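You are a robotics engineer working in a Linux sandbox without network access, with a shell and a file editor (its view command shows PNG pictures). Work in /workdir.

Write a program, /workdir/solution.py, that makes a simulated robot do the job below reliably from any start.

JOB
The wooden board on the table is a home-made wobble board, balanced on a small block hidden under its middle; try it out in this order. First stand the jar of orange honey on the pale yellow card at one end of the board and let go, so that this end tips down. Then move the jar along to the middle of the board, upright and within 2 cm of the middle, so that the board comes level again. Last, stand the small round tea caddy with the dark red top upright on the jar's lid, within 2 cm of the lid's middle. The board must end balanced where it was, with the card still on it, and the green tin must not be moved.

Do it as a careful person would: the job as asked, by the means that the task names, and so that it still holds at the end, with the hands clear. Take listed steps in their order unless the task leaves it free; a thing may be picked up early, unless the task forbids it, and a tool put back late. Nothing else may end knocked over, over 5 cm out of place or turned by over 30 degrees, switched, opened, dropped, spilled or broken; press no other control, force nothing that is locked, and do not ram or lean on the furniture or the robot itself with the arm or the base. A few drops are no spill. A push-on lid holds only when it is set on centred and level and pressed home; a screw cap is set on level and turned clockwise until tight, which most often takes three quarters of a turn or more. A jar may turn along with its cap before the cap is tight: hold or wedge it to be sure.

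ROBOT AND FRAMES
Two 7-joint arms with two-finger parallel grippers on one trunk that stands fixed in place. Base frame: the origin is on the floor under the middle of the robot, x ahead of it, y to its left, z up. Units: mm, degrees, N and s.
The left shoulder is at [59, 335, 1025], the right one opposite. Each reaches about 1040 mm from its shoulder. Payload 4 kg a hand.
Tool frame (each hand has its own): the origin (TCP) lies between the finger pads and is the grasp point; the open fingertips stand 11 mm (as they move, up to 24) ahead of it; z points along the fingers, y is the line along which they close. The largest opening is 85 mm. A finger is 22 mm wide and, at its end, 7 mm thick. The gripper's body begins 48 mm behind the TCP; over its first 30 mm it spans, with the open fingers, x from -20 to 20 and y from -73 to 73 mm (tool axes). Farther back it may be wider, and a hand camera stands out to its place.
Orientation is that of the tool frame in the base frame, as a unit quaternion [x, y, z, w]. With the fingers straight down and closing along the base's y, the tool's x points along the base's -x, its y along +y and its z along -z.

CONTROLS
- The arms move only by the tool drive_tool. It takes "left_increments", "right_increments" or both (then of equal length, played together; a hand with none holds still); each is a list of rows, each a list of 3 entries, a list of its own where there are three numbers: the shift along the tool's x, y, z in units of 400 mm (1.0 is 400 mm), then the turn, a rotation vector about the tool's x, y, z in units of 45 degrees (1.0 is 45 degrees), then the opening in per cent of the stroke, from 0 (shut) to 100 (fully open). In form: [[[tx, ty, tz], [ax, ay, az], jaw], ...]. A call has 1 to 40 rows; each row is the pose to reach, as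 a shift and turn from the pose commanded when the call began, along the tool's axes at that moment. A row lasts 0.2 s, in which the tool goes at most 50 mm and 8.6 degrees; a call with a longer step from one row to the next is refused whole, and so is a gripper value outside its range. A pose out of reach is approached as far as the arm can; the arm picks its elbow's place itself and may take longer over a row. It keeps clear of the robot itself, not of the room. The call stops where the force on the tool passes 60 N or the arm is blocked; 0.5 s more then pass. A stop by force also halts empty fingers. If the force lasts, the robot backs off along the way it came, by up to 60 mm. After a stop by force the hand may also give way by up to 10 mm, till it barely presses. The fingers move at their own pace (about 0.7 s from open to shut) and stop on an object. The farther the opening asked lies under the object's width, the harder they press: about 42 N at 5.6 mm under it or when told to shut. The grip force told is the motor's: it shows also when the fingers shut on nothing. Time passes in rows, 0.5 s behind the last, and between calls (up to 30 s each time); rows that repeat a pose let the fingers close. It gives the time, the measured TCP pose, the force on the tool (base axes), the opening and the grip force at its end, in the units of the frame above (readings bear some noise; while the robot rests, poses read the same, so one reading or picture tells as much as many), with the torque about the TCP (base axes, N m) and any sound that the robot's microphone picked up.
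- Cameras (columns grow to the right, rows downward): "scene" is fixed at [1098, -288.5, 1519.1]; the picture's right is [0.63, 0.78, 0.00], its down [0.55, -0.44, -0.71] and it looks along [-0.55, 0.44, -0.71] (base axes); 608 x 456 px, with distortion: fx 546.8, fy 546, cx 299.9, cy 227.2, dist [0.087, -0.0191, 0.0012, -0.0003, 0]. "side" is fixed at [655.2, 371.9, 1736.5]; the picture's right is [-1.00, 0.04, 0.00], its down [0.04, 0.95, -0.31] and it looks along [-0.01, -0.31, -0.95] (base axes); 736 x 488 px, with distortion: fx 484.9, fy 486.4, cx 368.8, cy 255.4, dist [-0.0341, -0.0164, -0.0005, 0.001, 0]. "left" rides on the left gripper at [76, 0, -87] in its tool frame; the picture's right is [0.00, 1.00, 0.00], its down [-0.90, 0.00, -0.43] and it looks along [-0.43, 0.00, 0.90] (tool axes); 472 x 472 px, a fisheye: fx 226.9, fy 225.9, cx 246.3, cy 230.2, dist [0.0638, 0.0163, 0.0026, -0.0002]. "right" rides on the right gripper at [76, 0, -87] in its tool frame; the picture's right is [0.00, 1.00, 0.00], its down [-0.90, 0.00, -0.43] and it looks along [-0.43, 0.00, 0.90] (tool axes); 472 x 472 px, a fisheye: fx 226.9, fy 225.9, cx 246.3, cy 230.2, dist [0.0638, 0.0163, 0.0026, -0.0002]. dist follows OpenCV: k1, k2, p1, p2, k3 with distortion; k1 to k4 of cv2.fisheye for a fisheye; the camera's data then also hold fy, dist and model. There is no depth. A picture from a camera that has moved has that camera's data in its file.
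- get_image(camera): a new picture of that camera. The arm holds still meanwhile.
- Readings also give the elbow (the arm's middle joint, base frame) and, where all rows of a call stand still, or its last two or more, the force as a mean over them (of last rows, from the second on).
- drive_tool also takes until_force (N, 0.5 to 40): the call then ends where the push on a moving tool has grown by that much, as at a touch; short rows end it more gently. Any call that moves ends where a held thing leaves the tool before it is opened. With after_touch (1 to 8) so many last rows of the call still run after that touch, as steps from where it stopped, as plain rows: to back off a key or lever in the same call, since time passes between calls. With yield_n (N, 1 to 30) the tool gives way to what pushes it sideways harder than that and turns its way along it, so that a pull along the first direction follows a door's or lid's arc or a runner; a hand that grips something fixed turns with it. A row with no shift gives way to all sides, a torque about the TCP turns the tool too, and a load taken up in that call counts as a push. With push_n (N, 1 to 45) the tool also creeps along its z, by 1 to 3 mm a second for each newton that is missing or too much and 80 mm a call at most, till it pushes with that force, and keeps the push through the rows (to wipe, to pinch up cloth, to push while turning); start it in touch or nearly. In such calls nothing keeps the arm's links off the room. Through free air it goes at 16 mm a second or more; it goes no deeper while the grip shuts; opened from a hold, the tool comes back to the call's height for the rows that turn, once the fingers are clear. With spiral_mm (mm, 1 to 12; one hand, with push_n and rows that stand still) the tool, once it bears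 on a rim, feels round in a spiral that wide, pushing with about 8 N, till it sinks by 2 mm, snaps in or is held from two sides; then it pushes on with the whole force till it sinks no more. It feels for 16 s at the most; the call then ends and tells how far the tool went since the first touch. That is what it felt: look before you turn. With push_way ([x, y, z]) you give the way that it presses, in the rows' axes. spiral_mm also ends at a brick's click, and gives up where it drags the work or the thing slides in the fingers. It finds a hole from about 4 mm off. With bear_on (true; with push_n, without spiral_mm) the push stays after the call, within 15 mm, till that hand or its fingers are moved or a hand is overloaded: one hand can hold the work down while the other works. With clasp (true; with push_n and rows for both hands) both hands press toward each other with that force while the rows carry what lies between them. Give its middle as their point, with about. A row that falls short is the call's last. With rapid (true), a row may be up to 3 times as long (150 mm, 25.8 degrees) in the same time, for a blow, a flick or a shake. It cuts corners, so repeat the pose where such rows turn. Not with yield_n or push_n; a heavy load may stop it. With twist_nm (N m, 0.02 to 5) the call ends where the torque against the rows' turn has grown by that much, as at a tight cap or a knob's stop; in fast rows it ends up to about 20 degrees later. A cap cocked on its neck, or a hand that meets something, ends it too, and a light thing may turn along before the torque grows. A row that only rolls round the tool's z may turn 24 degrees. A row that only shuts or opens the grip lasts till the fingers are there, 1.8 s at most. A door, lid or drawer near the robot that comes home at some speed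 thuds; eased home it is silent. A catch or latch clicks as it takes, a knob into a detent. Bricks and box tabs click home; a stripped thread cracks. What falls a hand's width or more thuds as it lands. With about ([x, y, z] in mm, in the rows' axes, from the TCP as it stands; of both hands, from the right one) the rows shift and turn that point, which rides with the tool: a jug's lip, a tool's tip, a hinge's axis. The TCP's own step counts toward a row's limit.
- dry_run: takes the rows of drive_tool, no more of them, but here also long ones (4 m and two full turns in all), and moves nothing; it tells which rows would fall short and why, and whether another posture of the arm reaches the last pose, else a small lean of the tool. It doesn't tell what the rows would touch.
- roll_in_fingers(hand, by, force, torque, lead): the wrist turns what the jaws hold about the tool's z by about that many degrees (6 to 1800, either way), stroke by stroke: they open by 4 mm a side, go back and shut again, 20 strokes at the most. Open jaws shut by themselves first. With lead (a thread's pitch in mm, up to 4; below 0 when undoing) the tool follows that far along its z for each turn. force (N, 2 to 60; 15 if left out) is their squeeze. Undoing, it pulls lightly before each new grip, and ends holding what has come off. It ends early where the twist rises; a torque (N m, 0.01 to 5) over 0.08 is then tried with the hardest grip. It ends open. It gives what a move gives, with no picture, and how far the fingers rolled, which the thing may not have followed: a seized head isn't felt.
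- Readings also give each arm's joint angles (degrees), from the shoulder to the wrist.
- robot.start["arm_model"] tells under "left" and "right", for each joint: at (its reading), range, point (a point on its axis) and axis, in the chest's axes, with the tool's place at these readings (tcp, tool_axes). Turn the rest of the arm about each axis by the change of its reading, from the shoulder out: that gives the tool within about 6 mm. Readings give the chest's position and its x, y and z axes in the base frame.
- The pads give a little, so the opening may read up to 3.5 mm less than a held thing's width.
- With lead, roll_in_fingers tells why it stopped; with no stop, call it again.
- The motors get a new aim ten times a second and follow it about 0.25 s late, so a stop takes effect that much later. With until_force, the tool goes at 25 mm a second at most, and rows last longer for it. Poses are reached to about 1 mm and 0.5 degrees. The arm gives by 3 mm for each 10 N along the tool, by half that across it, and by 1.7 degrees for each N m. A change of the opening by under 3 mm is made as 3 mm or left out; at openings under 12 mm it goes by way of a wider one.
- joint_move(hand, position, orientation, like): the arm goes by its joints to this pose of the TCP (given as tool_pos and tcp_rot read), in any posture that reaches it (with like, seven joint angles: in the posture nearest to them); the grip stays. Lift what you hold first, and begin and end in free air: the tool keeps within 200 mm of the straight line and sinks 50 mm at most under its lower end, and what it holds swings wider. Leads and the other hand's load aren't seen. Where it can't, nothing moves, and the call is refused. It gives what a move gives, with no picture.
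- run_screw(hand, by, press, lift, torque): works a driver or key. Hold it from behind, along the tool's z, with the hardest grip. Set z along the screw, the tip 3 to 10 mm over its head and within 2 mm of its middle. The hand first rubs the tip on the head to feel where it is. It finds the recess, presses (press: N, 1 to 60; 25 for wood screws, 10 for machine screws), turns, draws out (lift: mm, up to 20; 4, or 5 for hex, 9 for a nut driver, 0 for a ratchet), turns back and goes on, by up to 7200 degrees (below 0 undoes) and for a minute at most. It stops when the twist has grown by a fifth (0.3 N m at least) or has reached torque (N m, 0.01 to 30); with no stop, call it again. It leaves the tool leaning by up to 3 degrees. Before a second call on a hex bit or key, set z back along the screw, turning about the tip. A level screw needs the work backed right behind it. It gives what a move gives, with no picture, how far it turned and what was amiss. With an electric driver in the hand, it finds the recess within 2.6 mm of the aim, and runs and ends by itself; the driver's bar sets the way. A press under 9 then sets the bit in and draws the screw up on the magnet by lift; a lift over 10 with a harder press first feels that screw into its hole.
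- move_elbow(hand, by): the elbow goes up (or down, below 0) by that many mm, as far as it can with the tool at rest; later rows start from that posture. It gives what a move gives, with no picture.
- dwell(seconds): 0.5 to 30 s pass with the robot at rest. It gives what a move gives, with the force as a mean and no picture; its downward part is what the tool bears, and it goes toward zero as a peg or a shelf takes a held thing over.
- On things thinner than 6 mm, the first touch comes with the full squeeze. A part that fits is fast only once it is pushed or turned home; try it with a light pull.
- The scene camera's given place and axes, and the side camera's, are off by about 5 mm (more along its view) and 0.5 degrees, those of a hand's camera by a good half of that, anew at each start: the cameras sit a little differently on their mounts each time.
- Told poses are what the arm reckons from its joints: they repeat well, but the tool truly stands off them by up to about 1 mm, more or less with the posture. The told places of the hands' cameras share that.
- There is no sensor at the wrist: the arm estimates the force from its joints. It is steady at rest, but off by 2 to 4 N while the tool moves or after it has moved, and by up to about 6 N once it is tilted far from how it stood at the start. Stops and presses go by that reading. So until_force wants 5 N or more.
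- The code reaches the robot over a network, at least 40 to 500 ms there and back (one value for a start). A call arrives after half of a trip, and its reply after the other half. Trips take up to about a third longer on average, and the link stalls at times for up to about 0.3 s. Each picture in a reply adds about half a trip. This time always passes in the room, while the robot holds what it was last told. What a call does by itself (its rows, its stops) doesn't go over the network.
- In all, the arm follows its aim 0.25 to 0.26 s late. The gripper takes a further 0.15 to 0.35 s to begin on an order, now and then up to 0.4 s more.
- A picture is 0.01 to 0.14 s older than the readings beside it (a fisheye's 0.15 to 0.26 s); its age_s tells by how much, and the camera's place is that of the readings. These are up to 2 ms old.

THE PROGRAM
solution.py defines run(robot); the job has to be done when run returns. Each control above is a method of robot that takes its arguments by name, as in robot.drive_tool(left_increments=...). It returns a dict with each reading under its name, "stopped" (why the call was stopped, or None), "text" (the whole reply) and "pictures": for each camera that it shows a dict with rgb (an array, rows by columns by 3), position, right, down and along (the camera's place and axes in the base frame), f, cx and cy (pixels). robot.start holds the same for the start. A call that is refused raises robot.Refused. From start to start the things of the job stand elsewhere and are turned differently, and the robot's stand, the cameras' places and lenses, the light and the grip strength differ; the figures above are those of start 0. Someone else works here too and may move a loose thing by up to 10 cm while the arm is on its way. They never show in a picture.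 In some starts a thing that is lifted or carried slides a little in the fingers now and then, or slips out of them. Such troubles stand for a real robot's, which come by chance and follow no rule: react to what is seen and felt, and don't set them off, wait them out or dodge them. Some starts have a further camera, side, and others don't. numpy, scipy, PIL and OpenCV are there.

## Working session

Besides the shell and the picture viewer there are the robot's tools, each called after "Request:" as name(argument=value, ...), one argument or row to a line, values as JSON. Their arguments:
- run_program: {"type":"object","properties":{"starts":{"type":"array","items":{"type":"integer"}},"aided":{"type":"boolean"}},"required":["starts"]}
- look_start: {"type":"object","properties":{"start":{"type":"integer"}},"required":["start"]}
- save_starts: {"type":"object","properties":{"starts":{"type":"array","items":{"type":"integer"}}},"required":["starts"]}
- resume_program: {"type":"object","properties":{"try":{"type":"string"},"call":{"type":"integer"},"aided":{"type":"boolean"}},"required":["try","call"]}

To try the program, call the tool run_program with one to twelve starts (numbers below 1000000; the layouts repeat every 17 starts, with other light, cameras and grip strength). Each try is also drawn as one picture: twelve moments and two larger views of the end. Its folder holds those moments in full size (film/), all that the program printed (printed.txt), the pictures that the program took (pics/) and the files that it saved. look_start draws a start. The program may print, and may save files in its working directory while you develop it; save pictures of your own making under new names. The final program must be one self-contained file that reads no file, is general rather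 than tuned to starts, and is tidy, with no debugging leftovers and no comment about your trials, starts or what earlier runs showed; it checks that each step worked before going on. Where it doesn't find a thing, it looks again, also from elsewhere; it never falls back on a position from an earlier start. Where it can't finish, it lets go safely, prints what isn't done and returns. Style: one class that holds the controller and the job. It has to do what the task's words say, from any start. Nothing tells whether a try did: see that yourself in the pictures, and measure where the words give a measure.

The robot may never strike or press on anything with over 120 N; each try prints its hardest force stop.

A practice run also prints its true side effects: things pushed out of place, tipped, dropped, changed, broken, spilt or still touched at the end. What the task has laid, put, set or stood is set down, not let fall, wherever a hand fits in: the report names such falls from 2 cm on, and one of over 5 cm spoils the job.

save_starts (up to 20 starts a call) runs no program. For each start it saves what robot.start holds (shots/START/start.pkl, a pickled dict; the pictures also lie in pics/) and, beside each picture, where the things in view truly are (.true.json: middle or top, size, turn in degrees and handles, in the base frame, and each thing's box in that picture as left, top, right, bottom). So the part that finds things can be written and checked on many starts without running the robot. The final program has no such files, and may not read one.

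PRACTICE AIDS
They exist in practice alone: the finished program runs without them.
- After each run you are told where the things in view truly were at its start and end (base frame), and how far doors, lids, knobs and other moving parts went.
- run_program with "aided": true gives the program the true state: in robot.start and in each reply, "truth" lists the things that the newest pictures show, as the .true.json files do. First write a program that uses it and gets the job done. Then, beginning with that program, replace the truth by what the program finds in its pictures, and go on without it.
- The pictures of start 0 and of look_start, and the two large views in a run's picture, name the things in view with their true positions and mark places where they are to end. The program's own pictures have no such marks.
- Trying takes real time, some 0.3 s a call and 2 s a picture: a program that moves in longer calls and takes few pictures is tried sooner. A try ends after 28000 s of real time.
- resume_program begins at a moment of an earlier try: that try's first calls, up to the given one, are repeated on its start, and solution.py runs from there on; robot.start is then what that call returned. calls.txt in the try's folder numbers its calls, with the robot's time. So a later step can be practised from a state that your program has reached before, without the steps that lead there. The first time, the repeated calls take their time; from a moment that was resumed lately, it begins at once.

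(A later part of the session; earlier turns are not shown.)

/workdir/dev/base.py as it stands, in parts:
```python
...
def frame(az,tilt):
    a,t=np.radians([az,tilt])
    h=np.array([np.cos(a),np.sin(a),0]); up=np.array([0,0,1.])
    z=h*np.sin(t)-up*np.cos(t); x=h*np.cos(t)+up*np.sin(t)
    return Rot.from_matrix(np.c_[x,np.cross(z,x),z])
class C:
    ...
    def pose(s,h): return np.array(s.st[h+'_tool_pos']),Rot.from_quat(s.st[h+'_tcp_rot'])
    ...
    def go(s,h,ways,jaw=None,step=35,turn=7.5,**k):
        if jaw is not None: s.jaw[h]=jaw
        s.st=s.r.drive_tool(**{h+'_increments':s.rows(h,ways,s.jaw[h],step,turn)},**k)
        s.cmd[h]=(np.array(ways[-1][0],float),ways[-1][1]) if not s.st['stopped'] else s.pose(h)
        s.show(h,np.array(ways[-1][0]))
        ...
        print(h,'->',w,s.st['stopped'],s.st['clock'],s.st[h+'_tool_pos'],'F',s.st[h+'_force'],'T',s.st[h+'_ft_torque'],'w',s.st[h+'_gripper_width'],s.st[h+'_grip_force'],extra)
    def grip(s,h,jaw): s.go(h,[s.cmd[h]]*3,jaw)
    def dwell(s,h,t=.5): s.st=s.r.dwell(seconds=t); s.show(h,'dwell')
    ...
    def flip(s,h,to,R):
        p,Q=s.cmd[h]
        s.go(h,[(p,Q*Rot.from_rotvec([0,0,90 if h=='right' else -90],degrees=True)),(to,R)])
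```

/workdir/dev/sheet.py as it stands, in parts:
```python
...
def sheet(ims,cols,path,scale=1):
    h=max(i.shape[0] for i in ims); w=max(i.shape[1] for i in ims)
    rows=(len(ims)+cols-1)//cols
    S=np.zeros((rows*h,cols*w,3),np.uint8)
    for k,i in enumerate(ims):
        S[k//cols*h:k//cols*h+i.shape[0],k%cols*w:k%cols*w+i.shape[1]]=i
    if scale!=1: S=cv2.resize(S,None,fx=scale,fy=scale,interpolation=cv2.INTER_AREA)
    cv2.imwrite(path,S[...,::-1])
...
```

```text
l [621. -50. 778.] None 118.7 [620.3, -48.6, 777.2] F [0.9, 2.3, 0.4] w 85.2 0.0 
l [621. -50. 778.] None 122.3 [620.8, -48.8, 778.4] F [1.5, 2.5, 1.4] w 51.6 41.9 
l [621. -50. 823.] None 125.0 [620.4, -49.2, 822.4] F [0.1, 0.7, -0.8] w 51.6 42.4 
         caddy [622.0, -50.0, 814.0] 172.0 0
l [780. -50. 917.] None 128.2 [779.5, -49.1, 914.5] F [0.4, 1.4, 0.6] w 51.6 42.4 
         caddy [781.0, -50.0, 906.0] 178.0 0
l [780. -50. 892.] None 132.8 [780.5, -49.6, 897.1] F [0.6, 2.0, 5.3] w 51.6 42.6 
         caddy [782.0, -50.0, 889.0] 178.0 0
l dwell None 134.1 [780.6, -49.7, 897.0] F [1.1, 1.8, 5.2] w 51.6 42.1 
   expected [780. -50. 897.]
l [780. -50. 892.] None 136.7 [780.6, -49.8, 897.2] F [1.7, 2.0, 0.2] w 85.2 0.1 
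l [ 718.3  -17.  1000. ] None 139.4 [718.5, -17.0, 999.1] F [2.3, 0.4, -0.1] w 85.2 0.0 
{'jar': ([781.0, -50.0, 824.0], 44.0, 0), 'card': ([772.0, -75.0, 778.0], 50.0, 0), 'board': ([779.0, -40.0, 771.0], -180.0, 0), 'caddy': ([782.0, -51.0, 889.0], 178.0, 0), 'tin': ([1028.0, -350.0, 805.0], 180.0, 0)}

start 12: the program ran to its end; ended at 200 s after 137 calls; force stops 0; side effects: none; picture: runs/004_start12/film.png
truly, at the start (base frame, mm): sealed jar of orchard honey middle [739.0, -212.0, 795.0], turned -100.0 degrees; time card 11 middle [821.0, -2.0, 778.0], turned 22.0 degrees; bread board middle [780.0, 50.0, 771.0], turned 180.0 degrees; caddy of black tea middle [538.0, 451.0, 770.0], turned -45.0 degrees
truly, at the end (base frame, mm): sealed jar of orchard honey middle [739.0, -212.0, 795.0], turned -100.0 degrees; time card 11 middle [821.0, -2.0, 778.0], turned 22.0 degrees; bread board middle [780.0, 50.0, 771.0], turned 180.0 degrees; caddy of black tea middle [741.0, -212.0, 860.0], turned -97.0 degrees; tin of peas middle [876.0, -250.0, 805.0], turned 180.0 degrees
] w 0.0 21.6 
SLIPPED jar
r [ 739. -212.  840.] None 130.7 [434.3, -587.6, 820.7] F [-1.0, -1.0, -0.1] w 84.8 0.1 
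r [ 739. -212.  888.] None 131.8 [434.8, -566.3, 863.6] F [-1.1, -0.6, -1.1] w 84.8 0.0 
r [ 739. -212.  888.] None 133.7 [434.9, -566.4, 863.1] F [-1.2, -0.6, -0.8] w 84.8 0.1 
r [ 739. -212.  818.] None 137.6 [433.8, -598.5, 801.5] F [2.0, 0.0, -1.4] w 84.8 0.0 
r [ 739. -212.  818.] None 140.3 [434.0, -598.3, 802.0] F [2.0, -0.1, -1.5] w 0.0 21.9 
r [ 739. -212.  840.] None 142.0 [434.8, -588.2, 821.2] F [0.3, 1.0, -0.3] w 0.0 21.6 
SLIPPED jar
r [ 739. -212.  840.] None 144.2 [434.7, -588.4, 821.0] F [0.3, 1.0, -0.2] w 85.1 0.2 
r [ 739. -212.  888.] None 145.3 [434.9, -565.7, 863.6] F [0.7, -0.1, -0.1] w 85.1 0.0 
r [780.  50. 862.] None 152.2 [187.4, -491.7, 798.2] F [-0.8, -2.1, -0.8] w 85.1 0.0 
r [780.  50. 842.] None 155.3 [187.2, -501.6, 780.2] F [1.3, -0.9, -1.5] w 85.1 0.1 
r dwell None 156.5 [187.4, -501.6, 780.3] F [1.3, -0.9, -1.6] w 85.1 0.0 
   expected [780.  50. 847.]
r [780.  50. 842.] None 157.8 [187.4, -501.6, 780.3] F [1.3, -0.9, -1.5] w 85.1 0.1 
r [688.4  10.  960. ] None 160.6 [207.9, -534.6, 930.1] F [-0.7, 0.1, -0.7] w 85.1 0.0 
r [ 600 -300 1000] None 163.3 [431.3, -626.4, 1011.2] F [0.1, 0.3, -0.5] w 85.1 0.0 
l [714.9  75.7 960. ] None 165.2 [714.6, 75.4, 959.3] F [1.6, 0.7, 3.1] w 85.1 0.0 
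l [538. 451. 848.] None 169.3 [537.6, 450.4, 848.5] F [-0.3, -0.1, 1.4] w 85.1 0.0 
l [538. 451. 778.] None 173.2 [537.2, 451.2, 778.4] F [1.6, -0.2, 3.5] w 85.1 0.1 
l [538. 451. 778.] None 175.5 [537.2, 451.2, 778.8] F [1.8, -0.3, 3.7] w 52.1 26.1 
l [538. 451. 823.] None 177.8 [537.1, 451.2, 823.5] F [0.9, 0.1, 0.7] w 52.1 26.1 
         caddy [538.0, 451.0, 815.0] -45.0 0
l [ 739. -212.  888.] None 185.5 [740.6, -211.7, 889.1] F [3.4, -0.7, 2.9] w 52.1 26.7 
         caddy [741.0, -212.0, 881.0] -97.0 0
l [ 739. -212.  863.] None 189.6 [740.2, -211.6, 868.6] F [0.8, 1.5, 6.4] w 52.1 26.8 
         caddy [741.0, -212.0, 860.0] -97.0 0
l dwell None 190.8 [740.3, -211.7, 868.6] F [0.8, 1.2, 6.2] w 52.1 26.2 
   expected [ 739. -212.  868.]
l [ 739. -212.  863.] None 193.9 [740.2, -211.8, 867.4] F [1.6, 0.4, 3.1] w 85.1 0.1 
l [ 714.9   75.7 1000. ] None 198.6 [714.6, 76.5, 1000.3] F [2.6, 1.2, 0.5] w 85.1 0.1 
{'jar': ([739.0, -212.0, 795.0], -100.0, 0), 'card': ([821.0, -2.0, 778.0], 22.0, 0), 'board': ([780.0, 50.0, 771.0], 180.0, 0), 'caddy': ([741.0, -212.0, 860.0], -97.0, 0), 'tin': ([876.0, -250.0, 805.0], 180.0, 0)}
```

```bash
cd /workdir; for s in 3 7 10; do echo == $s; head -4 runs/004_start$s/printed.txt | cut -c1-200; done; python3 -c "
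import pickle
for s in range(17):
    d=pickle.load(open(f'shots/{s}/start.pkl','rb')); print(s,d['left_joint angles'],d['right_joint angles'],d['right_tcp_rot'])
"; for s in 6 9 11; do echo == $s; sed -n 1,42p runs/004_start$s/printed.txt | sed 's/stopped in row \([0-9]*\) ([a-z ]*): \(.\{22\}\).*\(got\|one\)/STOP\1 \2/' | cut -c1-130; done
```

```text
== 3
r [ 600 -220 1000] None 4.8 [346.5, -527.9, 1077.6] F [0.9, 0.0, 0.4] w 85.2 0.1 
l [ 600  220 1000] None 10.2 [600.1, 220.3, 1000.6] F [-1.9, -0.9, -0.7] w 85.2 0.2 
r [694.4  48.3 960. ] None 12.6 [214.2, -440.3, 1015.0] F [2.7, -0.9, 0.3] w 85.2 0.1 
r [ 800. -233.  888.] None 14.4 [375.3, -472.0, 998.5] F [1.5, -0.2, 0.2] w 85.2 0.1 
== 7
r [ 600 -220 1000] None 2.6 [453.4, -388.2, 1084.1] F [-1.7, -0.1, 1.0] w 85.2 0.1 
l [ 600  220 1000] None 8.0 [600.5, 219.4, 1000.2] F [-0.3, 0.3, 1.6] w 85.2 0.1 
r [687.  -86.8 960. ] None 10.6 [315.3, -367.9, 997.2] F [0.9, -0.2, 0.2] w 85.2 0.0 
r [ 611. -307.  888.] None 12.7 [482.1, -383.1, 1009.6] F [-0.7, -0.4, -0.2] w 85.2 0.1 
== 10
r [ 600 -220 1000] None 2.4 [470.4, -341.7, 1023.5] F [2.8, 2.1, 0.1] w 85.1 0.1 
l [ 600  220 1000] None 7.8 [599.9, 219.7, 1000.3] F [-0.3, -1.1, -1.7] w 85.1 0.0 
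r [689.3 -42.1 960. ] None 10.1 [288.7, -338.4, 931.5] F [3.8, 2.4, 1.5] w 85.1 0.1 
r [ 647. -266.  888.] None 12.3 [485.5, -323.9, 934.0] F [1.5, 1.8, -1.4] w 85.1 0.0 
0 [-14.4, 30.7, -52.1, 79.2, 24.0, 81.5, 142.9] [3.6, 17.6, -32.0, 79.1, 9.3, 85.9, 144.9] [0.001, 1.0, 0.0, 0.0]
1 [13.1, 21.6, -25.8, 79.1, 9.3, 81.5, 141.4] [-52.3, 35.0, -91.1, 90.2, 35.1, 90.5, 141.2] [0.0, 1.0, 0.0, 0.0]
2 [-3.5, 31.4, -38.6, 80.3, 19.5, 75.1, 144.1] [-28.8, 29.0, -64.4, 82.3, 26.1, 84.8, 144.9] [0.001, 1.0, 0.0, 0.001]
3 [-16.8, 28.6, -47.2, 87.8, 21.5, 73.2, 146.7] [-41.6, 5.0, 2.6, 93.4, -0.2, 81.6, -135.7] [0.0, 1.0, 0.0, 0.0]
4 [-7.3, 25.7, -35.9, 80.9, 15.1, 78.1, 151.0] [-10.2, 17.0, -45.4, 84.7, 12.1, 83.4, 144.7] [-0.001, 1.0, 0.0, 0.0]
5 [2.0, 29.1, -27.9, 81.7, 13.8, 72.6, 149.1] [-38.5, 36.6, -81.0, 88.3, 36.1, 86.0, 136.7] [0.0, 1.0, 0.001, -0.001]
6 [-7.4, 25.4, -35.7, 80.5, 14.8, 78.8, 151.5] [-28.2, 30.5, -66.0, 82.1, 27.8, 85.0, 142.9] [0.002, 1.0, 0.0, 0.001]
7 [12.0, 36.1, -31.2, 63.5, 17.8, 84.8, 140.0] [36.5, 16.9, 61.2, 87.3, -14.9, 84.5, -155.2] [0.002, 1.0, 0.0, 0.001]
8 [2.8, 28.8, -27.6, 79.6, 13.5, 74.7, 148.9] [-54.7, 24.3, -5.3, 83.0, 2.3, 72.8, -130.7] [-0.001, 1.0, -0.001, 0.0]
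9 [12.0, 19.7, -25.2, 77.0, 8.3, 85.0, 143.4] [-27.3, 29.8, -62.2, 85.2, 26.5, 80.8, 143.9] [0.001, 1.0, 0.0, 0.001]
10 [7.3, 35.1, -33.4, 71.0, 18.8, 79.2, 140.7] [46.2, 25.7, 71.0, 94.1, -24.9, 78.0, -151.6] [0.0, 1.0, 0.0, 0.001]
11 [7.5, 21.4, -31.2, 83.6, 11.2, 78.0, 140.8] [-38.0, 30.2, -76.0, 81.7, 29.2, 90.2, 144.2] [0.001, 1.0, 0.0, 0.001]
12 [-19.6, 27.9, -50.5, 86.3, 21.8, 76.1, 147.2] [-39.1, 23.4, 5.2, 80.3, -2.1, 76.4, -135.6] [0.0, 1.0, 0.0, 0.0]
13 [5.0, 30.6, -28.4, 76.4, 14.4, 76.6, 146.6] [28.9, 20.9, 57.5, 85.1, -17.6, 83.6, -151.2] [0.0, 1.0, 0.0, 0.001]
14 [-5.2, 17.0, -39.3, 87.2, 10.8, 79.7, 145.3] [-23.1, 32.3, -62.5, 82.5, 28.6, 82.1, 140.3] [0.002, 1.0, 0.001, 0.002]
15 [-9.8, 21.1, -49.8, 86.8, 16.2, 79.6, 139.1] [-19.9, 30.3, -54.6, 84.9, 24.9, 77.6, 143.6] [0.001, 1.0, 0.0, 0.0]
16 [-8.2, 22.2, -32.1, 80.3, 11.8, 80.8, 156.1] [-47.1, 5.2, -1.1, 96.0, 0.1, 78.8, -134.0] [0.0, 1.0, 0.0, 0.0]
== 6
r [ 600 -220 1000] None 5.4 [600.2, -219.6, 999.5] F [2.6, -0.8, 0.6] w 85.1 0.1 
l [ 600  220 1000] None 10.8 [599.8, 219.9, 999.9] F [-0.8, 2.0, 0.1] w 85.1 0.0 
r [691.8   2.9 960. ] None 13.3 [691.6, 3.6, 959.2] F [-2.5, -0.4, -0.5] w 85.1 0.0 
r [ 673. -171.  888.] None 15.5 [672.1, -170.9, 888.3] F [0.1, -0.9, -0.7] w 85.1 0.0 
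r [ 673. -171.  818.] None 19.1 [672.8, -170.2, 818.1] F [-0.8, -0.8, 1.9] w 85.1 0.0 
r [ 673. -171.  818.] None 21.3 [673.0, -170.5, 818.8] F [-1.2, -0.3, 5.2] w 69.4 21.1 
r [ 673. -171.  863.] None 23.7 [672.5, -170.0, 863.1] F [-0.8, -0.5, -3.0] w 65.6 21.1 
         jar [671.0, -170.0, 807.0] 40.0 0
r [780.  -39.1 865. ] None 26.2 [779.4, -38.8, 864.8] F [-0.9, -0.5, -3.9] w 65.6 21.5 
         jar [777.0, -33.0, 809.0] 48.0 6
         card [805.0, 53.0, 778.0] -95.0 0
         board [811.0, 134.0, 771.0] 175.0 0
r [780.  -39.1 833.6] STOP9 the force on the tool  29.0 [779.2, -38.3, 853.5] F [-0.1, 1.4, -0.5] w 65.6 21.3 
         jar [777.0, -32.0, 798.0] 48.0 6
r dwell None 30.1 [779.5, -38.4, 853.4] F [-0.2, 1.1, -1.4] w 65.6 21.3 
   expected [780.  -39.1 838.6]
r [779.2 -38.3 853.5] None 32.0 [779.5, -38.5, 853.4] F [-1.1, -0.3, 2.0] w 85.1 0.1 
         jar [777.0, -32.0, 795.0] 48.0 0
r [687.9  11.  960. ] None 34.7 [688.6, 9.7, 960.9] F [-0.7, -2.9, -0.4] w 85.1 0.1 
r dwell None 36.3 [688.8, 9.6, 960.5] F [-0.5, -2.0, -0.6] w 85.1 0.2 
r [777. -32. 888.] None 38.5 [777.6, -32.2, 887.9] F [0.6, -0.1, 2.3] w 85.1 0.0 
         jar [702.0, -38.0, 795.0] 51.0 0
MOVED jar
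r [702. -38. 888.] None 40.1 [701.9, -38.9, 889.0] F [1.8, 0.0, 1.8] w 85.1 0.1 
r [702. -38. 818.] None 43.6 [702.2, -38.6, 818.4] F [-0.3, 0.2, 1.7] w 85.1 0.1 
r [702. -38. 818.] None 45.3 [702.3, -38.5, 818.5] F [-0.1, 0.7, 1.1] w 69.1 22.0 
r [702. -38. 840.] None 46.6 [702.0, -38.8, 840.5] F [-0.1, -1.0, -3.1] w 69.1 22.0 
         jar [702.0, -38.0, 817.0] 51.0 0
r [780.  50. 862.] None 50.3 [780.1, 49.8, 862.8] F [0.0, -0.2, -2.3] w 69.1 21.8 
         jar [780.0, 50.0, 839.0] 55.0 0
r [780.  50. 842.] None 53.8 [780.0, 50.2, 842.5] F [0.1, -0.9, 0.0] w 69.1 21.6 
         jar [780.0, 51.0, 819.0] 55.0 0
         card [803.0, 54.0, 771.0] -97.0 6
         board [812.0, 134.0, 772.0] 174.0 6
r dwell None 54.9 [779.8, 50.2, 842.1] F [-0.1, -0.6, 0.0] w 69.1 21.7 
         card [803.0, 54.0, 770.0] -97.0 7
         board [812.0, 134.0, 772.0] 174.0 7
   expected [780.  50. 847.]
r [780.  50. 842.] None 56.5 [779.8, 50.2, 842.1] F [-0.2, -1.4, 2.3] w 85.1 0.1 
         jar [712.0, -123.0, 795.0] 172.0 0
         card [728.0, 34.0, 774.0] -12.0 2
         board [812.0, 135.0, 771.0] 173.0 2
== 9
r [ 600 -220 1000] None 5.8 [600.6, -219.2, 999.9] F [0.9, -0.8, -0.1] w 85.0 0.1 
l [ 600  220 1000] None 11.7 [599.7, 220.2, 999.5] F [1.5, -1.6, 0.4] w 85.0 0.1 
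r [687.  -86.8 960. ] None 16.7 [686.9, -86.8, 960.1] F [0.5, 1.2, 0.0] w 85.0 0.0 
r [ 637. -353.  888.] None 20.1 [636.9, -353.5, 889.1] F [2.7, -0.7, -1.0] w 85.0 0.0 
r [ 637. -353.  818.] None 24.4 [637.5, -353.2, 818.3] F [1.3, -0.7, 0.8] w 85.0 0.0 
r [ 637. -353.  818.] None 27.9 [637.3, -352.7, 818.7] F [1.1, -1.0, 4.3] w 67.5 25.0 
r [ 637. -353.  863.] None 30.5 [636.7, -353.1, 862.9] F [0.3, 1.4, -4.9] w 67.2 25.0 
         jar [636.0, -354.0, 839.0] 145.0 0
r [754.  -97.4 865. ] None 34.4 [754.0, -96.8, 864.3] F [0.5, 0.5, -3.7] w 67.2 24.9 
         jar [753.0, -95.0, 841.0] 167.0 7
r [754.  -97.4 838.5] STOP14 the force on the tool  39.2 [754.0, -96.4, 843.6] F [1.5, 0.3, -0.7] w 67.2 25.4 
         jar [754.0, -94.0, 820.0] 167.0 7
         card [754.0, -90.0, 775.0] -160.0 7
         board [780.0, -51.0, 772.0] 180.0 7
r dwell None 40.6 [754.1, -96.4, 843.7] F [1.3, 0.1, -1.5] w 67.2 24.8 
   expected [754.  -97.4 843.5]
r [754.  -96.4 843.6] None 42.5 [754.1, -96.4, 843.6] F [0.3, 0.2, -0.1] w 84.7 0.0 
r [685.8 -83.5 960. ] None 45.7 [686.3, -83.5, 961.0] F [0.7, -0.5, -0.7] w 84.7 0.0 
r dwell None 47.6 [686.4, -83.4, 960.6] F [0.9, -0.5, -0.6] w 84.7 0.1 
r [754.  -96.8 912.8] None 51.7 [754.3, -96.9, 912.6] F [1.6, 0.5, -0.2] w 84.7 0.1 
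r [754.  -96.8 842.8] None 56.0 [753.5, -97.3, 842.3] F [0.3, -0.9, 0.8] w 84.7 0.1 
r [754.  -96.8 842.8] None 59.0 [754.0, -97.4, 843.1] F [0.3, -0.6, 1.4] w 67.2 24.5 
r [754.  -96.8 864.8] None 61.8 [754.5, -97.5, 865.6] F [-0.4, -1.7, 0.1] w 66.5 24.1 
         jar [752.0, -95.0, 820.0] 164.0 6
         card [752.0, -82.0, 776.0] -160.0 6
         board [780.0, -51.0, 772.0] 180.0 6
r [780. -50. 862.] None 63.9 [780.4, -50.1, 865.3] F [-0.9, -3.3, 4.6] w 66.5 24.4 
         jar [778.0, -47.0, 820.0] 167.0 6
         card [778.0, -35.0, 776.0] -157.0 6
         board [804.0, -3.0, 772.0] -178.0 6
r [780. -50. 842.] STOP5 the force on the tool  66.3 [780.5, -49.5, 865.4] F [1.2, -1.6, 1.3] w 66.5 24.4 
r dwell None 67.7 [779.6, -50.2, 865.1] F [2.0, -0.7, 0.4] w 66.5 24.6 
   expected [780. -50. 847.]
r [780.5 -49.5 865.4] None 70.0 [779.5, -50.2, 865.1] F [2.0, -0.6, -0.2] w 85.0 0.0 
         jar [778.0, -48.0, 820.0] 167.0 7
         card [778.0, -35.0, 776.0] -157.0 7
         board [804.0, -2.0, 772.0] -178.0 7
r [685.8 -83.5 960. ] None 72.7 [684.5, -84.2, 959.4] F [1.4, 1.2, -1.7] w 85.0 0.1 
r [ 600 -300 1000] None 75.5 [598.3, -300.1, 1001.2] F [0.1, 1.4, -0.3] w 85.0 0.1 
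l [718.3 -17.  960. ] None 78.8 [719.1, -15.3, 960.9] F [1.2, 0.6, -0.4] w 85.0 0.1 
l [686. 357. 848.] None 83.1 [686.3, 358.1, 848.8] F [1.3, -0.7, 0.5] w 85.0 0.2 
l [686. 357. 778.] None 87.5 [686.4, 357.8, 778.6] F [2.3, -1.4, 1.4] w 85.0 0.0 
== 11
r [ 600 -220 1000] None 5.7 [599.5, -219.5, 999.1] F [-0.4, 0.9, 0.3] w 85.2 0.1 
l [ 600  220 1000] None 11.4 [600.0, 219.6, 999.5] F [-0.1, 0.1, 1.3] w 85.2 0.1 
r [687.  -86.8 960. ] None 15.7 [686.8, -86.0, 959.2] F [-1.3, 0.3, -0.1] w 85.2 0.1 
r [ 673. -282.  888.] None 18.5 [672.9, -282.4, 887.7] F [-1.2, 0.5, 0.4] w 85.2 0.1 
r [ 673. -282.  818.] None 22.8 [672.7, -281.4, 817.6] F [-0.3, 1.3, 1.4] w 85.2 0.0 
r [ 673. -282.  818.] None 25.4 [672.8, -281.8, 818.0] F [-1.6, 0.8, 0.8] w 70.0 42.6 
r [ 673. -282.  863.] STOP6 the held thing left th 28.4 [672.5, -281.3, 862.5] F [-0.3, 1.3, -0.1] w 59.2 0.0 
         jar [672.0, -289.0, 795.0] -11.0 0
SLIPPED jar
r [ 672.5 -281.3  862.5] None 30.8 [672.5, -281.6, 862.6] F [-1.5, 1.1, 0.4] w 85.2 0.0 
         jar [668.0, -251.0, 795.0] -10.0 0
r [ 673. -282.  888.] None 32.0 [672.6, -282.1, 888.4] F [-0.4, 2.0, -1.1] w 85.2 0.2 
r [ 668. -251.  888.] None 34.2 [668.0, -250.7, 888.2] F [-1.6, 0.6, -0.4] w 85.2 0.0 
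r [ 668. -251.  818.] None 38.5 [668.2, -251.3, 817.7] F [0.3, 1.0, 1.9] w 85.2 0.0 
r [ 668. -251.  818.] None 40.9 [668.2, -251.1, 818.6] F [-1.2, 1.0, 4.2] w 70.0 42.6 
r [ 668. -251.  863.] None 43.5 [668.2, -251.3, 863.7] F [-1.3, 1.4, -3.8] w 70.0 42.6 
         jar [668.0, -251.0, 840.0] -11.0 0
r [765.  -98.4 865. ] STOP9 the held thing left th 46.7 [753.5, -114.8, 863.5] F [-1.4, 0.4, 1.3] w 0.0 34.6 
         jar [710.0, -117.0, 814.0] 39.0 9
         card [773.0, -67.0, 780.0] 48.0 9
         board [777.0, -40.0, 774.0] -180.0 9
         jar [708.0, -116.0, 814.0] 39.0 11
         card [773.0, -67.0, 781.0] 48.0 11
         board [777.0, -40.0, 774.0] -180.0 11
         jar [708.0, -116.0, 814.0] 39.0 10
         card [773.0, -67.0, 780.0] 48.0 10
         board [777.0, -40.0, 774.0] -180.0 10
SLIPPED carrying
r [ 753.5 -114.8  863.5] None 50.2 [753.6, -114.7, 863.8] F [-0.9, 1.0, 1.5] w 85.2 0.0 
r [ 753.5 -114.8  933.5] None 51.8 [753.1, -114.8, 933.4] F [-1.2, 1.7, -0.1] w 85.2 0.0 
r [ 708. -116.  907.] None 54.5 [708.0, -116.0, 907.1] F [-1.4, 0.2, 1.3] w 85.2 0.1 
r [ 708. -116.  837.] None 58.9 [708.1, -115.7, 837.2] F [-0.3, 0.6, 0.7] w 85.2 0.1 
r [ 708. -116.  837.] None 61.8 [708.0, -115.9, 837.5] F [-1.1, 0.7, 2.9] w 70.4 42.9 
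r [ 708. -116.  882.] None 64.5 [708.3, -116.8, 881.8] F [-1.0, 0.7, -4.1] w 70.4 42.0 
         jar [708.0, -117.0, 858.0] 39.0 10
         card [775.0, -67.0, 778.0] 48.0 0
         board [779.0, -40.0, 771.0] -180.0 0
r [775.  -97.4 884. ] None 66.3 [775.3, -97.9, 883.8] F [-0.8, 1.1, -3.8] w 70.4 42.1 
         jar [775.0, -96.0, 860.0] 39.0 12
r [775.  -97.4 838.5] STOP22 the force on the tool  72.6 [774.8, -97.9, 847.3] F [0.3, 0.7, -0.9] w 70.4 42.5 
         jar [775.0, -96.0, 824.0] 39.0 12
         card [775.0, -68.0, 777.0] 48.0 7
```

```bash
cd /workdir; python3 - <<'E'
s=open('dev/base.py').read()
s=s.replace("""        s.go(h,[(p,Q*Rot.from_rotvec([0,0,90 if h=='right' else -90],degrees=True)),(to,R)])""",
"""        sg=-np.sign(s.st[h+'_joint angles'][6])*(1 if h=='left' else -1)
        s.go(h,[(p,Q*Rot.from_rotvec([0,0,90*sg],degrees=True)),(to,R)])""")
s=s.replace("s.cmd[h]=(np.array(ways[-1][0],float),ways[-1][1]) if not s.st['stopped'] else s.pose(h)","s.cmd[h]=s.pose(h)")
s=s.replace("def grip(s,h,jaw): s.go(h,[s.cmd[h]]*3,jaw)","def grip(s,h,jaw): s.go(h,[s.cmd[h]]*2,jaw)")
open('dev/base.py','w').write(s)
E
cat dev/base.py > solution.py; cat >> solution.py <<'E'
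import json
Z=np.array([0,0,1.])
SH={'left':np.array([59,335.]),'right':np.array([59,-335.])}
def az(h,p): d=np.array(p[:2])-SH[h]; return np.degrees(np.arctan2(d[1],d[0]))
class D(C):
    last={}; out=open('out.txt','w'); tag=''
    def show(s,h,w=''):
        s.note(s.st)
        p,R=s.pose(h); o=s.last.get('jar')
        if o: print(s.tag,s.st['clock'],'z',p[2],'rel',np.array(o['centre'])-p,o['tilt'],'w',s.st[h+'_gripper_width'],s.st[h+'_grip_force'],'Fz',s.st[h+'_force'][2],(s.st['stopped'] or '')[:70],file=s.out,flush=True)
    def note(s,r):
        for o in r.get('truth',[]):
            k=[k for k in('jar','card','board','caddy','tin') if k in o['name']][0]
            s.last[k]=o
def run(robot):
    c=D(robot); c.note(robot.start); h='right'
    j=np.array(c.last['jar']['centre'])
    c.flip(h,[*j[:2],1000],frame(az(h,j),35))
    c.note(robot.get_image(camera=h))
    for rep in range(5):
        c.tag=f'{rep} app'
        for i in range(3):
            j=np.array(c.last['jar']['centre']); R=frame(az(h,j),35); g=j+Z*(45-25)
            if c.last['jar']['tilt']>20: return
            c.go(h,[(g+Z*70,R)],100)
            if np.linalg.norm(j-c.last['jar']['centre'])<3:
                c.go(h,[(g,R)],step=8,until_force=8)
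                if np.linalg.norm(j-c.last['jar']['centre'])<3: break
        c.grip(h,0); c.tag=f'{rep} lift'
        ways=[g+Z*z for z in (8,16,24,32,40,50,60)]+[g+Z*60+[-x*(-1)**rep*.3,-x*(-1)**rep,0] for x in (15,30,45,60,75,90)]
        for w in ways:
            c.go(h,[(w,R)],step=8)
            if c.st[h+'_gripper_width']<40 or c.st['stopped']: break
        else:
            c.tag=f'{rep} down'
            c.go(h,[(w-Z*65,R)],step=4,until_force=6); c.grip(h,100)
        c.go(h,[(c.cmd[h][0]+Z*60,R)])
E
```

```text
(no output)
```

Request:
run_program(
  starts=[6,9,11,2,7,8],
  aided=true,
)

```text
start 6: the program ran to its end; ended at 130 s after 89 calls; force stops 0; side effects: none; picture: runs/005_start6/film.png
truly, at the start (base frame, mm): sealed jar of orchard honey middle [673.0, -171.0, 795.0], turned 39.0 degrees; time card 11 middle [780.0, -30.0, 778.0], turned -90.0 degrees; bread board middle [780.0, 50.0, 771.0], turned 180.0 degrees; caddy of black tea middle [720.0, 337.0, 770.0], turned 0.0 degrees
truly, at the end (base frame, mm): sealed jar of orchard honey middle [636.0, -359.0, 795.0], turned 39.0 degrees; time card 11 middle [780.0, -30.0, 778.0], turned -90.0 degrees; bread board middle [780.0, 50.0, 771.0], turned 180.0 degrees; caddy of black tea middle [720.0, 337.0, 770.0], turned 0.0 degrees; tin of peas middle [950.0, -361.0, 805.0], turned 180.0 degrees

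start 9: the program ran to its end; ended at 141 s after 84 calls; force stops 0; side effects: none; picture: runs/005_start9/film.png
truly, at the start (base frame, mm): sealed jar of orchard honey middle [637.0, -353.0, 795.0], turned 146.0 degrees; time card 11 middle [754.0, -88.0, 778.0], turned -159.0 degrees; bread board middle [780.0, -50.0, 771.0], turned 180.0 degrees; caddy of black tea middle [686.0, 357.0, 770.0], turned -161.0 degrees
truly, at the end (base frame, mm): sealed jar of orchard honey middle [650.0, -389.0, 795.0], turned 176.0 degrees; time card 11 middle [754.0, -88.0, 778.0], turned -159.0 degrees; bread board middle [780.0, -50.0, 771.0], turned 180.0 degrees; caddy of black tea middle [686.0, 357.0, 770.0], turned -161.0 degrees; tin of peas middle [1043.0, -350.0, 805.0], turned 180.0 degrees

start 11: the program ran to its end; ended at 158 s after 94 calls; force stops 0; side effects: none; picture: runs/005_start11/film.png
truly, at the start (base frame, mm): sealed jar of orchard honey middle [673.0, -282.0, 795.0], turned -13.0 degrees; time card 11 middle [765.0, -89.0, 778.0], turned 55.0 degrees; bread board middle [780.0, -50.0, 771.0], turned 180.0 degrees; caddy of black tea middle [621.0, -50.0, 770.0], turned 172.0 degrees
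truly, at the end (base frame, mm): sealed jar of orchard honey middle [659.0, -372.0, 795.0], turned -15.0 degrees; time card 11 middle [765.0, -89.0, 778.0], turned 55.0 degrees; bread board middle [780.0, -50.0, 771.0], turned 180.0 degrees; caddy of black tea middle [621.0, -50.0, 770.0], turned 172.0 degrees; tin of peas middle [1028.0, -350.0, 805.0], turned 180.0 degrees

start 2: the program ran to its end; ended at 129 s after 84 calls; force stops 0; side effects: none; picture: runs/005_start2/film.png
truly, at the start (base frame, mm): sealed jar of orchard honey middle [695.0, -262.0, 795.0], turned 45.0 degrees; time card 11 middle [798.0, -69.0, 778.0], turned 33.0 degrees; bread board middle [780.0, 0.0, 771.0], turned 180.0 degrees; caddy of black tea middle [777.0, 284.0, 770.0], turned -68.0 degrees
truly, at the end (base frame, mm): sealed jar of orchard honey middle [739.0, -279.0, 795.0], turned 44.0 degrees; time card 11 middle [798.0, -69.0, 778.0], turned 33.0 degrees; bread board middle [780.0, 0.0, 771.0], turned 180.0 degrees; caddy of black tea middle [777.0, 284.0, 770.0], turned -68.0 degrees; tin of peas middle [950.0, -401.0, 805.0], turned 180.0 degrees

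start 7: the program ran to its end; ended at 135 s after 95 calls; force stops 0; side effects: none; picture: runs/005_start7/film.png
truly, at the start (base frame, mm): sealed jar of orchard honey middle [611.0, -307.0, 795.0], turned -82.0 degrees; time card 11 middle [771.0, -95.0, 778.0], turned -173.0 degrees; bread board middle [780.0, -50.0, 771.0], turned -180.0 degrees; caddy of black tea middle [582.0, -55.0, 770.0], turned -147.0 degrees
truly, at the end (base frame, mm): sealed jar of orchard honey middle [551.0, -302.0, 795.0], turned -90.0 degrees; time card 11 middle [771.0, -95.0, 778.0], turned -173.0 degrees; bread board middle [780.0, -50.0, 771.0], turned -180.0 degrees; caddy of black tea middle [582.0, -55.0, 770.0], turned -147.0 degrees; tin of peas middle [883.0, -350.0, 805.0], turned -180.0 degrees

start 8: the program ran to its end; ended at 127 s after 82 calls; force stops 0; side effects: none; picture: runs/005_start8/film.png
truly, at the start (base frame, mm): sealed jar of orchard honey middle [761.0, -364.0, 795.0], turned -54.0 degrees; time card 11 middle [748.0, -71.0, 778.0], turned 32.0 degrees; bread board middle [780.0, 0.0, 771.0], turned -180.0 degrees; caddy of black tea middle [834.0, 291.0, 770.0], turned -14.0 degrees
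truly, at the end (base frame, mm): sealed jar of orchard honey middle [762.0, -481.0, 795.0], turned -68.0 degrees; time card 11 middle [748.0, -71.0, 778.0], turned 32.0 degrees; bread board middle [780.0, 0.0, 771.0], turned -180.0 degrees; caddy of black tea middle [834.0, 291.0, 770.0], turned -14.0 degrees; tin of peas middle [950.0, -336.0, 805.0], turned -180.0 degrees
```

```bash
cd /workdir; cat > dev/ev.py <<'E'
import sys,re,numpy as np
for f in sys.argv[1:]:
    print('==',f); prev=None
    for l in open(f):
        m=re.match(r'(\d) (\w+) ([\d.]+) z ([\d.]+) rel \[(.*?)\] (\d+)',l)
        if not m: continue
        rel=np.array(m[5].split(),float)
        if m[2]!='app' and prev is not None and (np.abs(rel-prev).max()>1.6 or 'left the' in l): print(l.strip()[:150])
        if m[2]=='app' and np.abs(rel[:2]).max()>4: print(l.strip()[:130])
        prev=rel if m[2]!='down' else None
E
python3 dev/ev.py runs/005_start*/out.txt | grep -v down
```

```text
== runs/005_start11/out.txt
0 lift 17.4 z 832.0 rel [ -1.5  -0.1 -37. ] 0 w 69.2 41.5 Fz 2.5
2 lift 82.5 z 848.4 rel [ -5.1  -1.1 -53.4] 0 w 64.4 20.5 Fz 0.9
2 lift 93.0 z 875.6 rel [ 10.2 -15.3 -80.6] 0 w 44.0 1.7 Fz 1.4 stopped in row 2 (right hand): the held thing left the tool; the comma
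2 lift 93.8 z 883.3 rel [ 10.3 -15.3 -88.3] 0 w 0.0 33.5 Fz -1.0 stopped in row 1 (right hand): the held thing left the tool; the comma
3 lift 109.2 z 856.7 rel [ -0.2  -0.2 -61.7] 0 w 64.0 42.1 Fz 3.9
== runs/005_start2/out.txt
1 lift 55.5 z 876.0 rel [  2.4  -7.1 -81. ] 0 w 58.3 0.1 Fz 0.8 stopped in row 2 (right hand): the held thing left the tool; the comma
1 lift 56.6 z 936.0 rel [   3.1   -7.5 -141. ] 0 w 0.0 26.6 Fz -0.5
2 lift 70.1 z 862.4 rel [ 41.2   6.7 -67.4] 0 w 0.0 23.3 Fz 3.1 stopped in row 2 (right hand): the held thing left the tool; the comma
2 lift 71.3 z 921.1 rel [  41.4    6.  -126.1] 0 w 0.0 24.3 Fz 0.1
== runs/005_start6/out.txt
3 lift 100.0 z 874.6 rel [  4.2 -12.6 -79.6] 0 w 56.3 0.0 Fz -0.2 stopped in row 2 (right hand): the held thing left the tool; the comma
3 lift 101.5 z 934.5 rel [   3.6  -12.6 -139.5] 0 w 0.0 18.1 Fz 0.6
4 lift 110.8 z 832.5 rel [  8.7   1.1 -37.5] 0 w 66.6 14.4 Fz 1.2
== runs/005_start7/out.txt
0 app 7.5 z 885.2 rel [-18.8  27.2 -90.2] 0 w 85.2 0.0 Fz 0.8
0 app 8.4 z 884.6 rel [-23.2  34.5 -89.6] 0 w 85.2 0.1 Fz 0.6
4 lift 133.0 z 877.0 rel [  4.1  16.5 -73. ] 25 w 69.5 0.1 Fz 0.3
4 lift 133.7 z 875.2 rel [ -3.8  -6.6 -80.2] 0 w 48.0 2.3 Fz 0.5 stopped in row 1 (right hand): the held thing left the tool; the comma
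4 lift 134.7 z 935.8 rel [  -2.8   -7.3 -140.8] 0 w 0.0 26.9 Fz 0.3
== runs/005_start8/out.txt
1 lift 50.0 z 866.6 rel [ 11.6  19.6 -71.6] 0 w 4.8 1.7 Fz -3.3 stopped in row 2 (right hand): the held thing left the tool; the comma
1 lift 51.0 z 890.3 rel [ 11.7  19.9 -95.3] 0 w 0.0 17.2 Fz -0.8 stopped in row 1 (right hand): the held thing left the tool; the comma
4 lift 117.5 z 840.9 rel [  4.1  -1.1 -45.9] 0 w 64.0 11.9 Fz -0.4
4 lift 125.5 z 875.3 rel [ 13.6 -14.4 -80.3] 0 w 54.0 0.1 Fz -0.2 stopped in row 2 (right hand): the held thing left the tool; the comma
4 lift 126.6 z 935.7 rel [  14.4  -14.1 -140.7] 0 w 0.0 16.3 Fz -2.6
== runs/005_start9/out.txt
0 lift 25.3 z 874.1 rel [ 19.3   3.3 -79.1] 0 w 37.1 1.7 Fz -0.4 stopped in row 2 (right hand): the held thing left the tool; the comma
0 lift 26.3 z 881.8 rel [ 19.9   3.6 -86.8] 0 w 0.0 18.2 Fz -0.4 stopped in row 1 (right hand): the held thing left the tool; the comma
2 lift 74.1 z 856.3 rel [ -0.6   0.1 -61.3] 0 w 64.4 7.1 Fz -0.7
3 lift 112.7 z 875.1 rel [ -1.2   0.3 -80.1] 0 w 63.3 1.9 Fz 0.0
3 lift 113.5 z 875.1 rel [ -0.4  -1.4 -80.1] 0 w 16.8 1.3 Fz -1.4 stopped in row 1 (right hand): the held thing left the tool; the comma
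3 lift 114.8 z 935.0 rel [  -0.2   -1.2 -140. ] 0 w 0.0 16.3 Fz -0.9
4 lift 139.8 z 874.5 rel [  3.4  -7.3 -79.5] 0 w 59.1 0.0 Fz -0.2 stopped in row 3 (right hand): the held thing left the tool; the comma
4 lift 141.1 z 934.5 rel [   3.8   -7.5 -139.5] 0 w 0.0 18.4 Fz -1.3
```

```bash
cd /workdir; (grep -A5 -B2 "^0 lift 17.4" runs/005_start11/out.txt; grep -A12 -B4 "^2 lift 82.5" runs/005_start11/out.txt;  grep -A3 -B4 "^3 lift 109.2" runs/005_start11/out.txt; echo;  grep -A3 -B5 "^2 lift 74.1" runs/005_start9/out.txt; echo; grep -A3 -B3 "^4 lift 110.8" runs/005_start6/out.txt; echo; grep -A1 -B5 "^2 lift 70.1" runs/005_start2/out.txt; echo; grep -A2 -B2 "^4 lift 133.0" runs/005_start7/out.txt; echo; head -5 runs/005_start7/out.txt) | cut -c1-100
```

```text
0 app 14.1 z 815.0 rel [  0.3   0.3 -20. ] 0 w 70.0 42.3 Fz 1.1 
0 lift 15.5 z 822.8 rel [  0.1  -0.3 -19.8] 0 w 70.0 42.7 Fz -4.4 
0 lift 17.4 z 832.0 rel [ -1.5  -0.1 -37. ] 0 w 69.2 41.5 Fz 2.5 
0 lift 18.5 z 836.4 rel [ -1.4  -0.4 -37.4] 1 w 69.2 41.8 Fz -4.3 
0 lift 19.9 z 849.1 rel [ -2.1   0.5 -37.1] 0 w 69.2 41.8 Fz -5.3 
0 lift 21.0 z 854.9 rel [ -1.9  -0.4 -36.9] 0 w 69.2 41.6 Fz -3.9 
0 lift 22.3 z 864.6 rel [ -1.3  -0.4 -36.6] 0 w 69.2 41.7 Fz -4.6 
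0 lift 23.5 z 875.7 rel [ -2.1  -0.2 -36.7] 0 w 69.2 41.9 Fz -4.3 
2 app 77.3 z 815.0 rel [ -0.6   0.1 -20. ] 0 w 70.0 42.9 Fz 1.1 
2 lift 78.7 z 822.5 rel [  0.2  -0.5 -19.5] 1 w 70.0 42.3 Fz -3.5 
2 lift 79.9 z 831.5 rel [ -0.6   0.1 -19.5] 1 w 70.0 42.4 Fz -3.6 
2 lift 81.0 z 838.7 rel [ -0.6   0.1 -19.7] 0 w 70.0 42.6 Fz -4.9 
2 lift 82.5 z 848.4 rel [ -5.1  -1.1 -53.4] 0 w 64.4 20.5 Fz 0.9 
2 lift 83.5 z 852.0 rel [ -5.2  -0.7 -54. ] 0 w 64.4 40.7 Fz -4.1 
2 lift 84.8 z 867.1 rel [ -4.9   0.2 -53.1] 0 w 64.4 41.6 Fz -4.4 
2 lift 85.8 z 874.6 rel [ -4.9  -0.8 -53.6] 0 w 64.4 41.5 Fz -3.8 
2 lift 87.1 z 874.4 rel [ -5.1  -0.3 -53.4] 0 w 64.4 41.7 Fz -3.1 
2 lift 88.4 z 875.7 rel [ -5.9  -0.3 -53.7] 0 w 64.4 41.2 Fz -3.2 
2 lift 90.1 z 874.9 rel [ -5.   -0.9 -53.9] 0 w 64.4 42.0 Fz -2.4 
2 lift 91.3 z 874.7 rel [ -4.8  -0.6 -53.7] 0 w 64.4 41.4 Fz -2.4 
2 lift 93.0 z 875.6 rel [ 10.2 -15.3 -80.6] 0 w 44.0 1.7 Fz 1.4 stopped in row 2 (right hand): the h
2 lift 93.8 z 883.3 rel [ 10.3 -15.3 -88.3] 0 w 0.0 33.5 Fz -1.0 stopped in row 1 (right hand): the 
3 app 95.7 z 885.0 rel [ -0.3   0.  -90. ] 0 w 85.2 0.2 Fz 0.5 
3 app 99.4 z 815.2 rel [  0.1   0.  -20.2] 0 w 85.2 0.0 Fz 1.7 
3 app 101.7 z 815.2 rel [  0.3   0.2 -20.2] 0 w 68.8 42.1 Fz 1.8 
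3 lift 103.2 z 823.1 rel [  0.5  -0.2 -20.1] 0 w 68.8 41.9 Fz -3.6 
3 lift 104.3 z 830.9 rel [  0.9  -0.2 -19.9] 0 w 68.8 41.4 Fz -4.0 
3 lift 105.5 z 838.4 rel [  0.5   0.5 -20.4] 0 w 68.8 42.0 Fz -4.8 
3 lift 106.8 z 847.5 rel [  0.9   0.3 -20.5] 0 w 68.8 42.5 Fz -4.0 
3 lift 109.2 z 856.7 rel [ -0.2  -0.2 -61.7] 0 w 64.0 42.1 Fz 3.9 
3 lift 110.6 z 860.1 rel [ -0.2  -0.4 -61.1] 1 w 64.0 41.5 Fz -3.7 
3 lift 112.6 z 877.8 rel [  0.5  -0.3 -61.8] 0 w 64.0 41.9 Fz -3.4 
3 lift 114.1 z 874.6 rel [ -0.2  -0.1 -61.6] 0 w 64.0 41.4 Fz -3.8 

2 app 68.1 z 815.2 rel [  0.1  -0.2 -20.2] 0 w 69.6 24.5 Fz 0.6 
2 lift 69.2 z 820.9 rel [  0.1  -0.1 -19.9] 1 w 69.6 24.8 Fz -4.5 
2 lift 70.5 z 832.6 rel [  1.    0.2 -20.6] 0 w 69.6 24.9 Fz -5.2 
2 lift 71.7 z 839.1 rel [  0.8   0.1 -20.1] 0 w 69.6 24.9 Fz -4.8 
2 lift 72.8 z 847.1 rel [  0.3  -0.6 -20.1] 0 w 69.6 24.5 Fz -5.3 
2 lift 74.1 z 856.3 rel [ -0.6   0.1 -61.3] 0 w 64.4 7.1 Fz -0.7 
2 lift 75.6 z 863.2 rel [ -0.9  -0.8 -61.2] 0 w 64.8 24.5 Fz -4.6 
2 lift 77.1 z 875.7 rel [ -1.9   0.1 -61.7] 0 w 64.8 23.6 Fz -5.2 
2 lift 78.4 z 874.3 rel [ -0.9   0.  -61.3] 0 w 64.8 24.2 Fz -4.1 

4 app 106.8 z 814.0 rel [  0.6   0.6 -19. ] 0 w 85.1 0.0 Fz 1.1 
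4 app 108.9 z 814.3 rel [  0.6   0.3 -19.3] 0 w 67.2 21.9 Fz 1.4 
4 lift 109.9 z 823.2 rel [  0.6   0.2 -19.2] 0 w 67.2 21.7 Fz -2.4 
4 lift 110.8 z 832.5 rel [  8.7   1.1 -37.5] 0 w 66.6 14.4 Fz 1.2 
4 lift 112.1 z 836.5 rel [  9.5   0.9 -37.5] 0 w 66.9 21.5 Fz -3.2 
4 lift 113.1 z 847.8 rel [  8.9   1.5 -37.8] 0 w 66.9 21.8 Fz -2.6 
4 lift 114.0 z 855.4 rel [  9.4   1.2 -37.4] 0 w 66.9 21.6 Fz -3.6 

2 app 63.4 z 815.1 rel [  0.5  -0.5 -20.1] 0 w 66.7 33.7 Fz 1.0 
2 lift 64.7 z 822.5 rel [  0.7   0.4 -20.5] 0 w 66.7 34.0 Fz -4.6 
2 lift 65.8 z 831.0 rel [  0.7  -0.2 -20. ] 0 w 66.7 33.6 Fz -5.2 
2 lift 67.1 z 839.1 rel [  0.3  -0.6 -20.1] 0 w 66.7 33.7 Fz -6.1 
2 lift 68.0 z 847.0 rel [  0.8  -0.4 -20. ] 1 w 66.7 33.9 Fz -7.0 
2 lift 70.1 z 862.4 rel [ 41.2   6.7 -67.4] 0 w 0.0 23.3 Fz 3.1 stopped in row 2 (right hand): the h
2 lift 71.3 z 921.1 rel [  41.4    6.  -126.1] 0 w 0.0 24.3 Fz 0.1 

4 lift 130.8 z 874.0 rel [ -0.1  -0.6 -21. ] 0 w 69.2 32.5 Fz -2.2 
4 lift 132.0 z 875.0 rel [  0.4  -1.1 -21. ] 0 w 69.2 32.3 Fz -2.4 
4 lift 133.0 z 877.0 rel [  4.1  16.5 -73. ] 25 w 69.5 0.1 Fz 0.3 
4 lift 133.7 z 875.2 rel [ -3.8  -6.6 -80.2] 0 w 48.0 2.3 Fz 0.5 stopped in row 1 (right hand): the 
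4 lift 134.7 z 935.8 rel [  -2.8   -7.3 -140.8] 0 w 0.0 26.9 Fz 0.3 

 5.8 z 1000.2 rel [  -0.3   -0.2 -205.2] 0 w 85.2 0.1 Fz 0.0 
0 app 7.5 z 885.2 rel [-18.8  27.2 -90.2] 0 w 85.2 0.0 Fz 0.8 
0 app 8.4 z 884.6 rel [-23.2  34.5 -89.6] 0 w 85.2 0.1 Fz 0.6 
0 app 9.4 z 884.8 rel [ -0.2   0.2 -89.8] 0 w 85.2 0.2 Fz 0.0 
0 app 12.9 z 814.4 rel [  0.2   0.4 -19.4] 0 w 85.2 0.0 Fz 0.6 
```

```bash
cd /workdir; cat > dev/data.py <<'E'
import json,glob,pickle,cv2,numpy as np,os
def key(n): return [k for k in('jar','card','board','caddy','tin') if k in n][0]
def loadpic(f):
    p=json.load(open(f[:-4]+'.json'))
    p={k:(np.array(v) if isinstance(v,list) else v) for k,v in p.items()}
    p['rgb']=cv2.imread(f)[...,::-1].copy(); return p
def run(d):
    fs=[f for f in sorted(glob.glob(d+'/pics/*.png')) if not os.path.basename(f).startswith('000_')]
    L=json.load(open(d+'/log.json'))
    out=[]
    for f,l in zip(fs,L):
        assert l['cam'] in f,(f,l['cam'])
        out.append(dict(l,file=f))
    return out
def shot(s):
    d=pickle.load(open(f'shots/{s}/start.pkl','rb')); T={}
    for f in glob.glob(f'shots/{s}/pics/*.true.json'):
        for o in json.load(open(f))['things']: T[key(o['name'])]=o
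    return d,T
def project(pic,P):
    d=np.asarray(P,float)-pic['position']
    x,y,z=d@pic['right'],d@pic['down'],d@pic['along']; k=pic['dist']
    if pic['model']=='fisheye':
        r=np.hypot(x,y)+1e-9; t=np.arctan2(r,z); t2=t*t
        s=t*(1+t2*(k[0]+t2*(k[1]+t2*(k[2]+t2*k[3]))))/r; u,v=x*s,y*s
    else:
        x,y=x/z,y/z; r2=x*x+y*y; s=1+r2*(k[0]+r2*(k[1]+r2*k[4]))
        u=x*s+2*k[2]*x*y+k[3]*(r2+2*x*x); v=y*s+k[2]*(r2+2*y*y)+2*k[3]*x*y
    return np.stack([pic['cx']+pic['f']*u,pic['cy']+pic['fy']*v],-1)
def sample(img,uv):
    sh=uv.shape[:-1]; uv=uv.reshape(-1,2).astype(np.float32); n=len(uv); pad=(-n)%1000
    uv=np.r_[uv,np.zeros((pad,2),np.float32)].reshape(-1,1000,2)
    o=cv2.remap(img,uv,None,cv2.INTER_LINEAR); return o.reshape(-1,*img.shape[2:])[:n].reshape(*sh,*img.shape[2:])
E
cat > dev/t1.py <<'E'
import sys; sys.path.insert(0,'dev')
from data import *; from sheet import sheet
ims=[]
for tag,k,zt in(('hover_jar','jar',45),('held_jar','jar',45),('over_card','jar',45),('hover_caddy','caddy',20),('held_caddy','caddy',20)):
  for s in (1,2,4,5,6,9,11):
    e=[e for e in run(f'runs/004_start{s}') if e['tag']==tag][0]
    pic=loadpic(e['file']); c=np.array(e['truth'][k]['centre'])+[0,0,zt]
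    g=np.arange(-50,50,.4); X,Y=np.meshgrid(g,g)
    P=c+np.stack([-Y,-X,0*X],-1)
    im=sample(pic['rgb'],project(pic,P)).copy()
    cv2.drawMarker(im,(125,125),(0,0,255),0,10)
    for a in range(0,360,30): cv2.circle(im,(int(125+2.5*(32 if k=='jar' else 26)*np.cos(np.radians(a))),int(125+2.5*(32 if k=='jar' else 26)*np.sin(np.radians(a)))),1,(0,0,255),-1)
    ims.append(im)
sheet(ims,7,'dev/t.png')
E
python3 dev/t1.py
```

```text
(no output)
```

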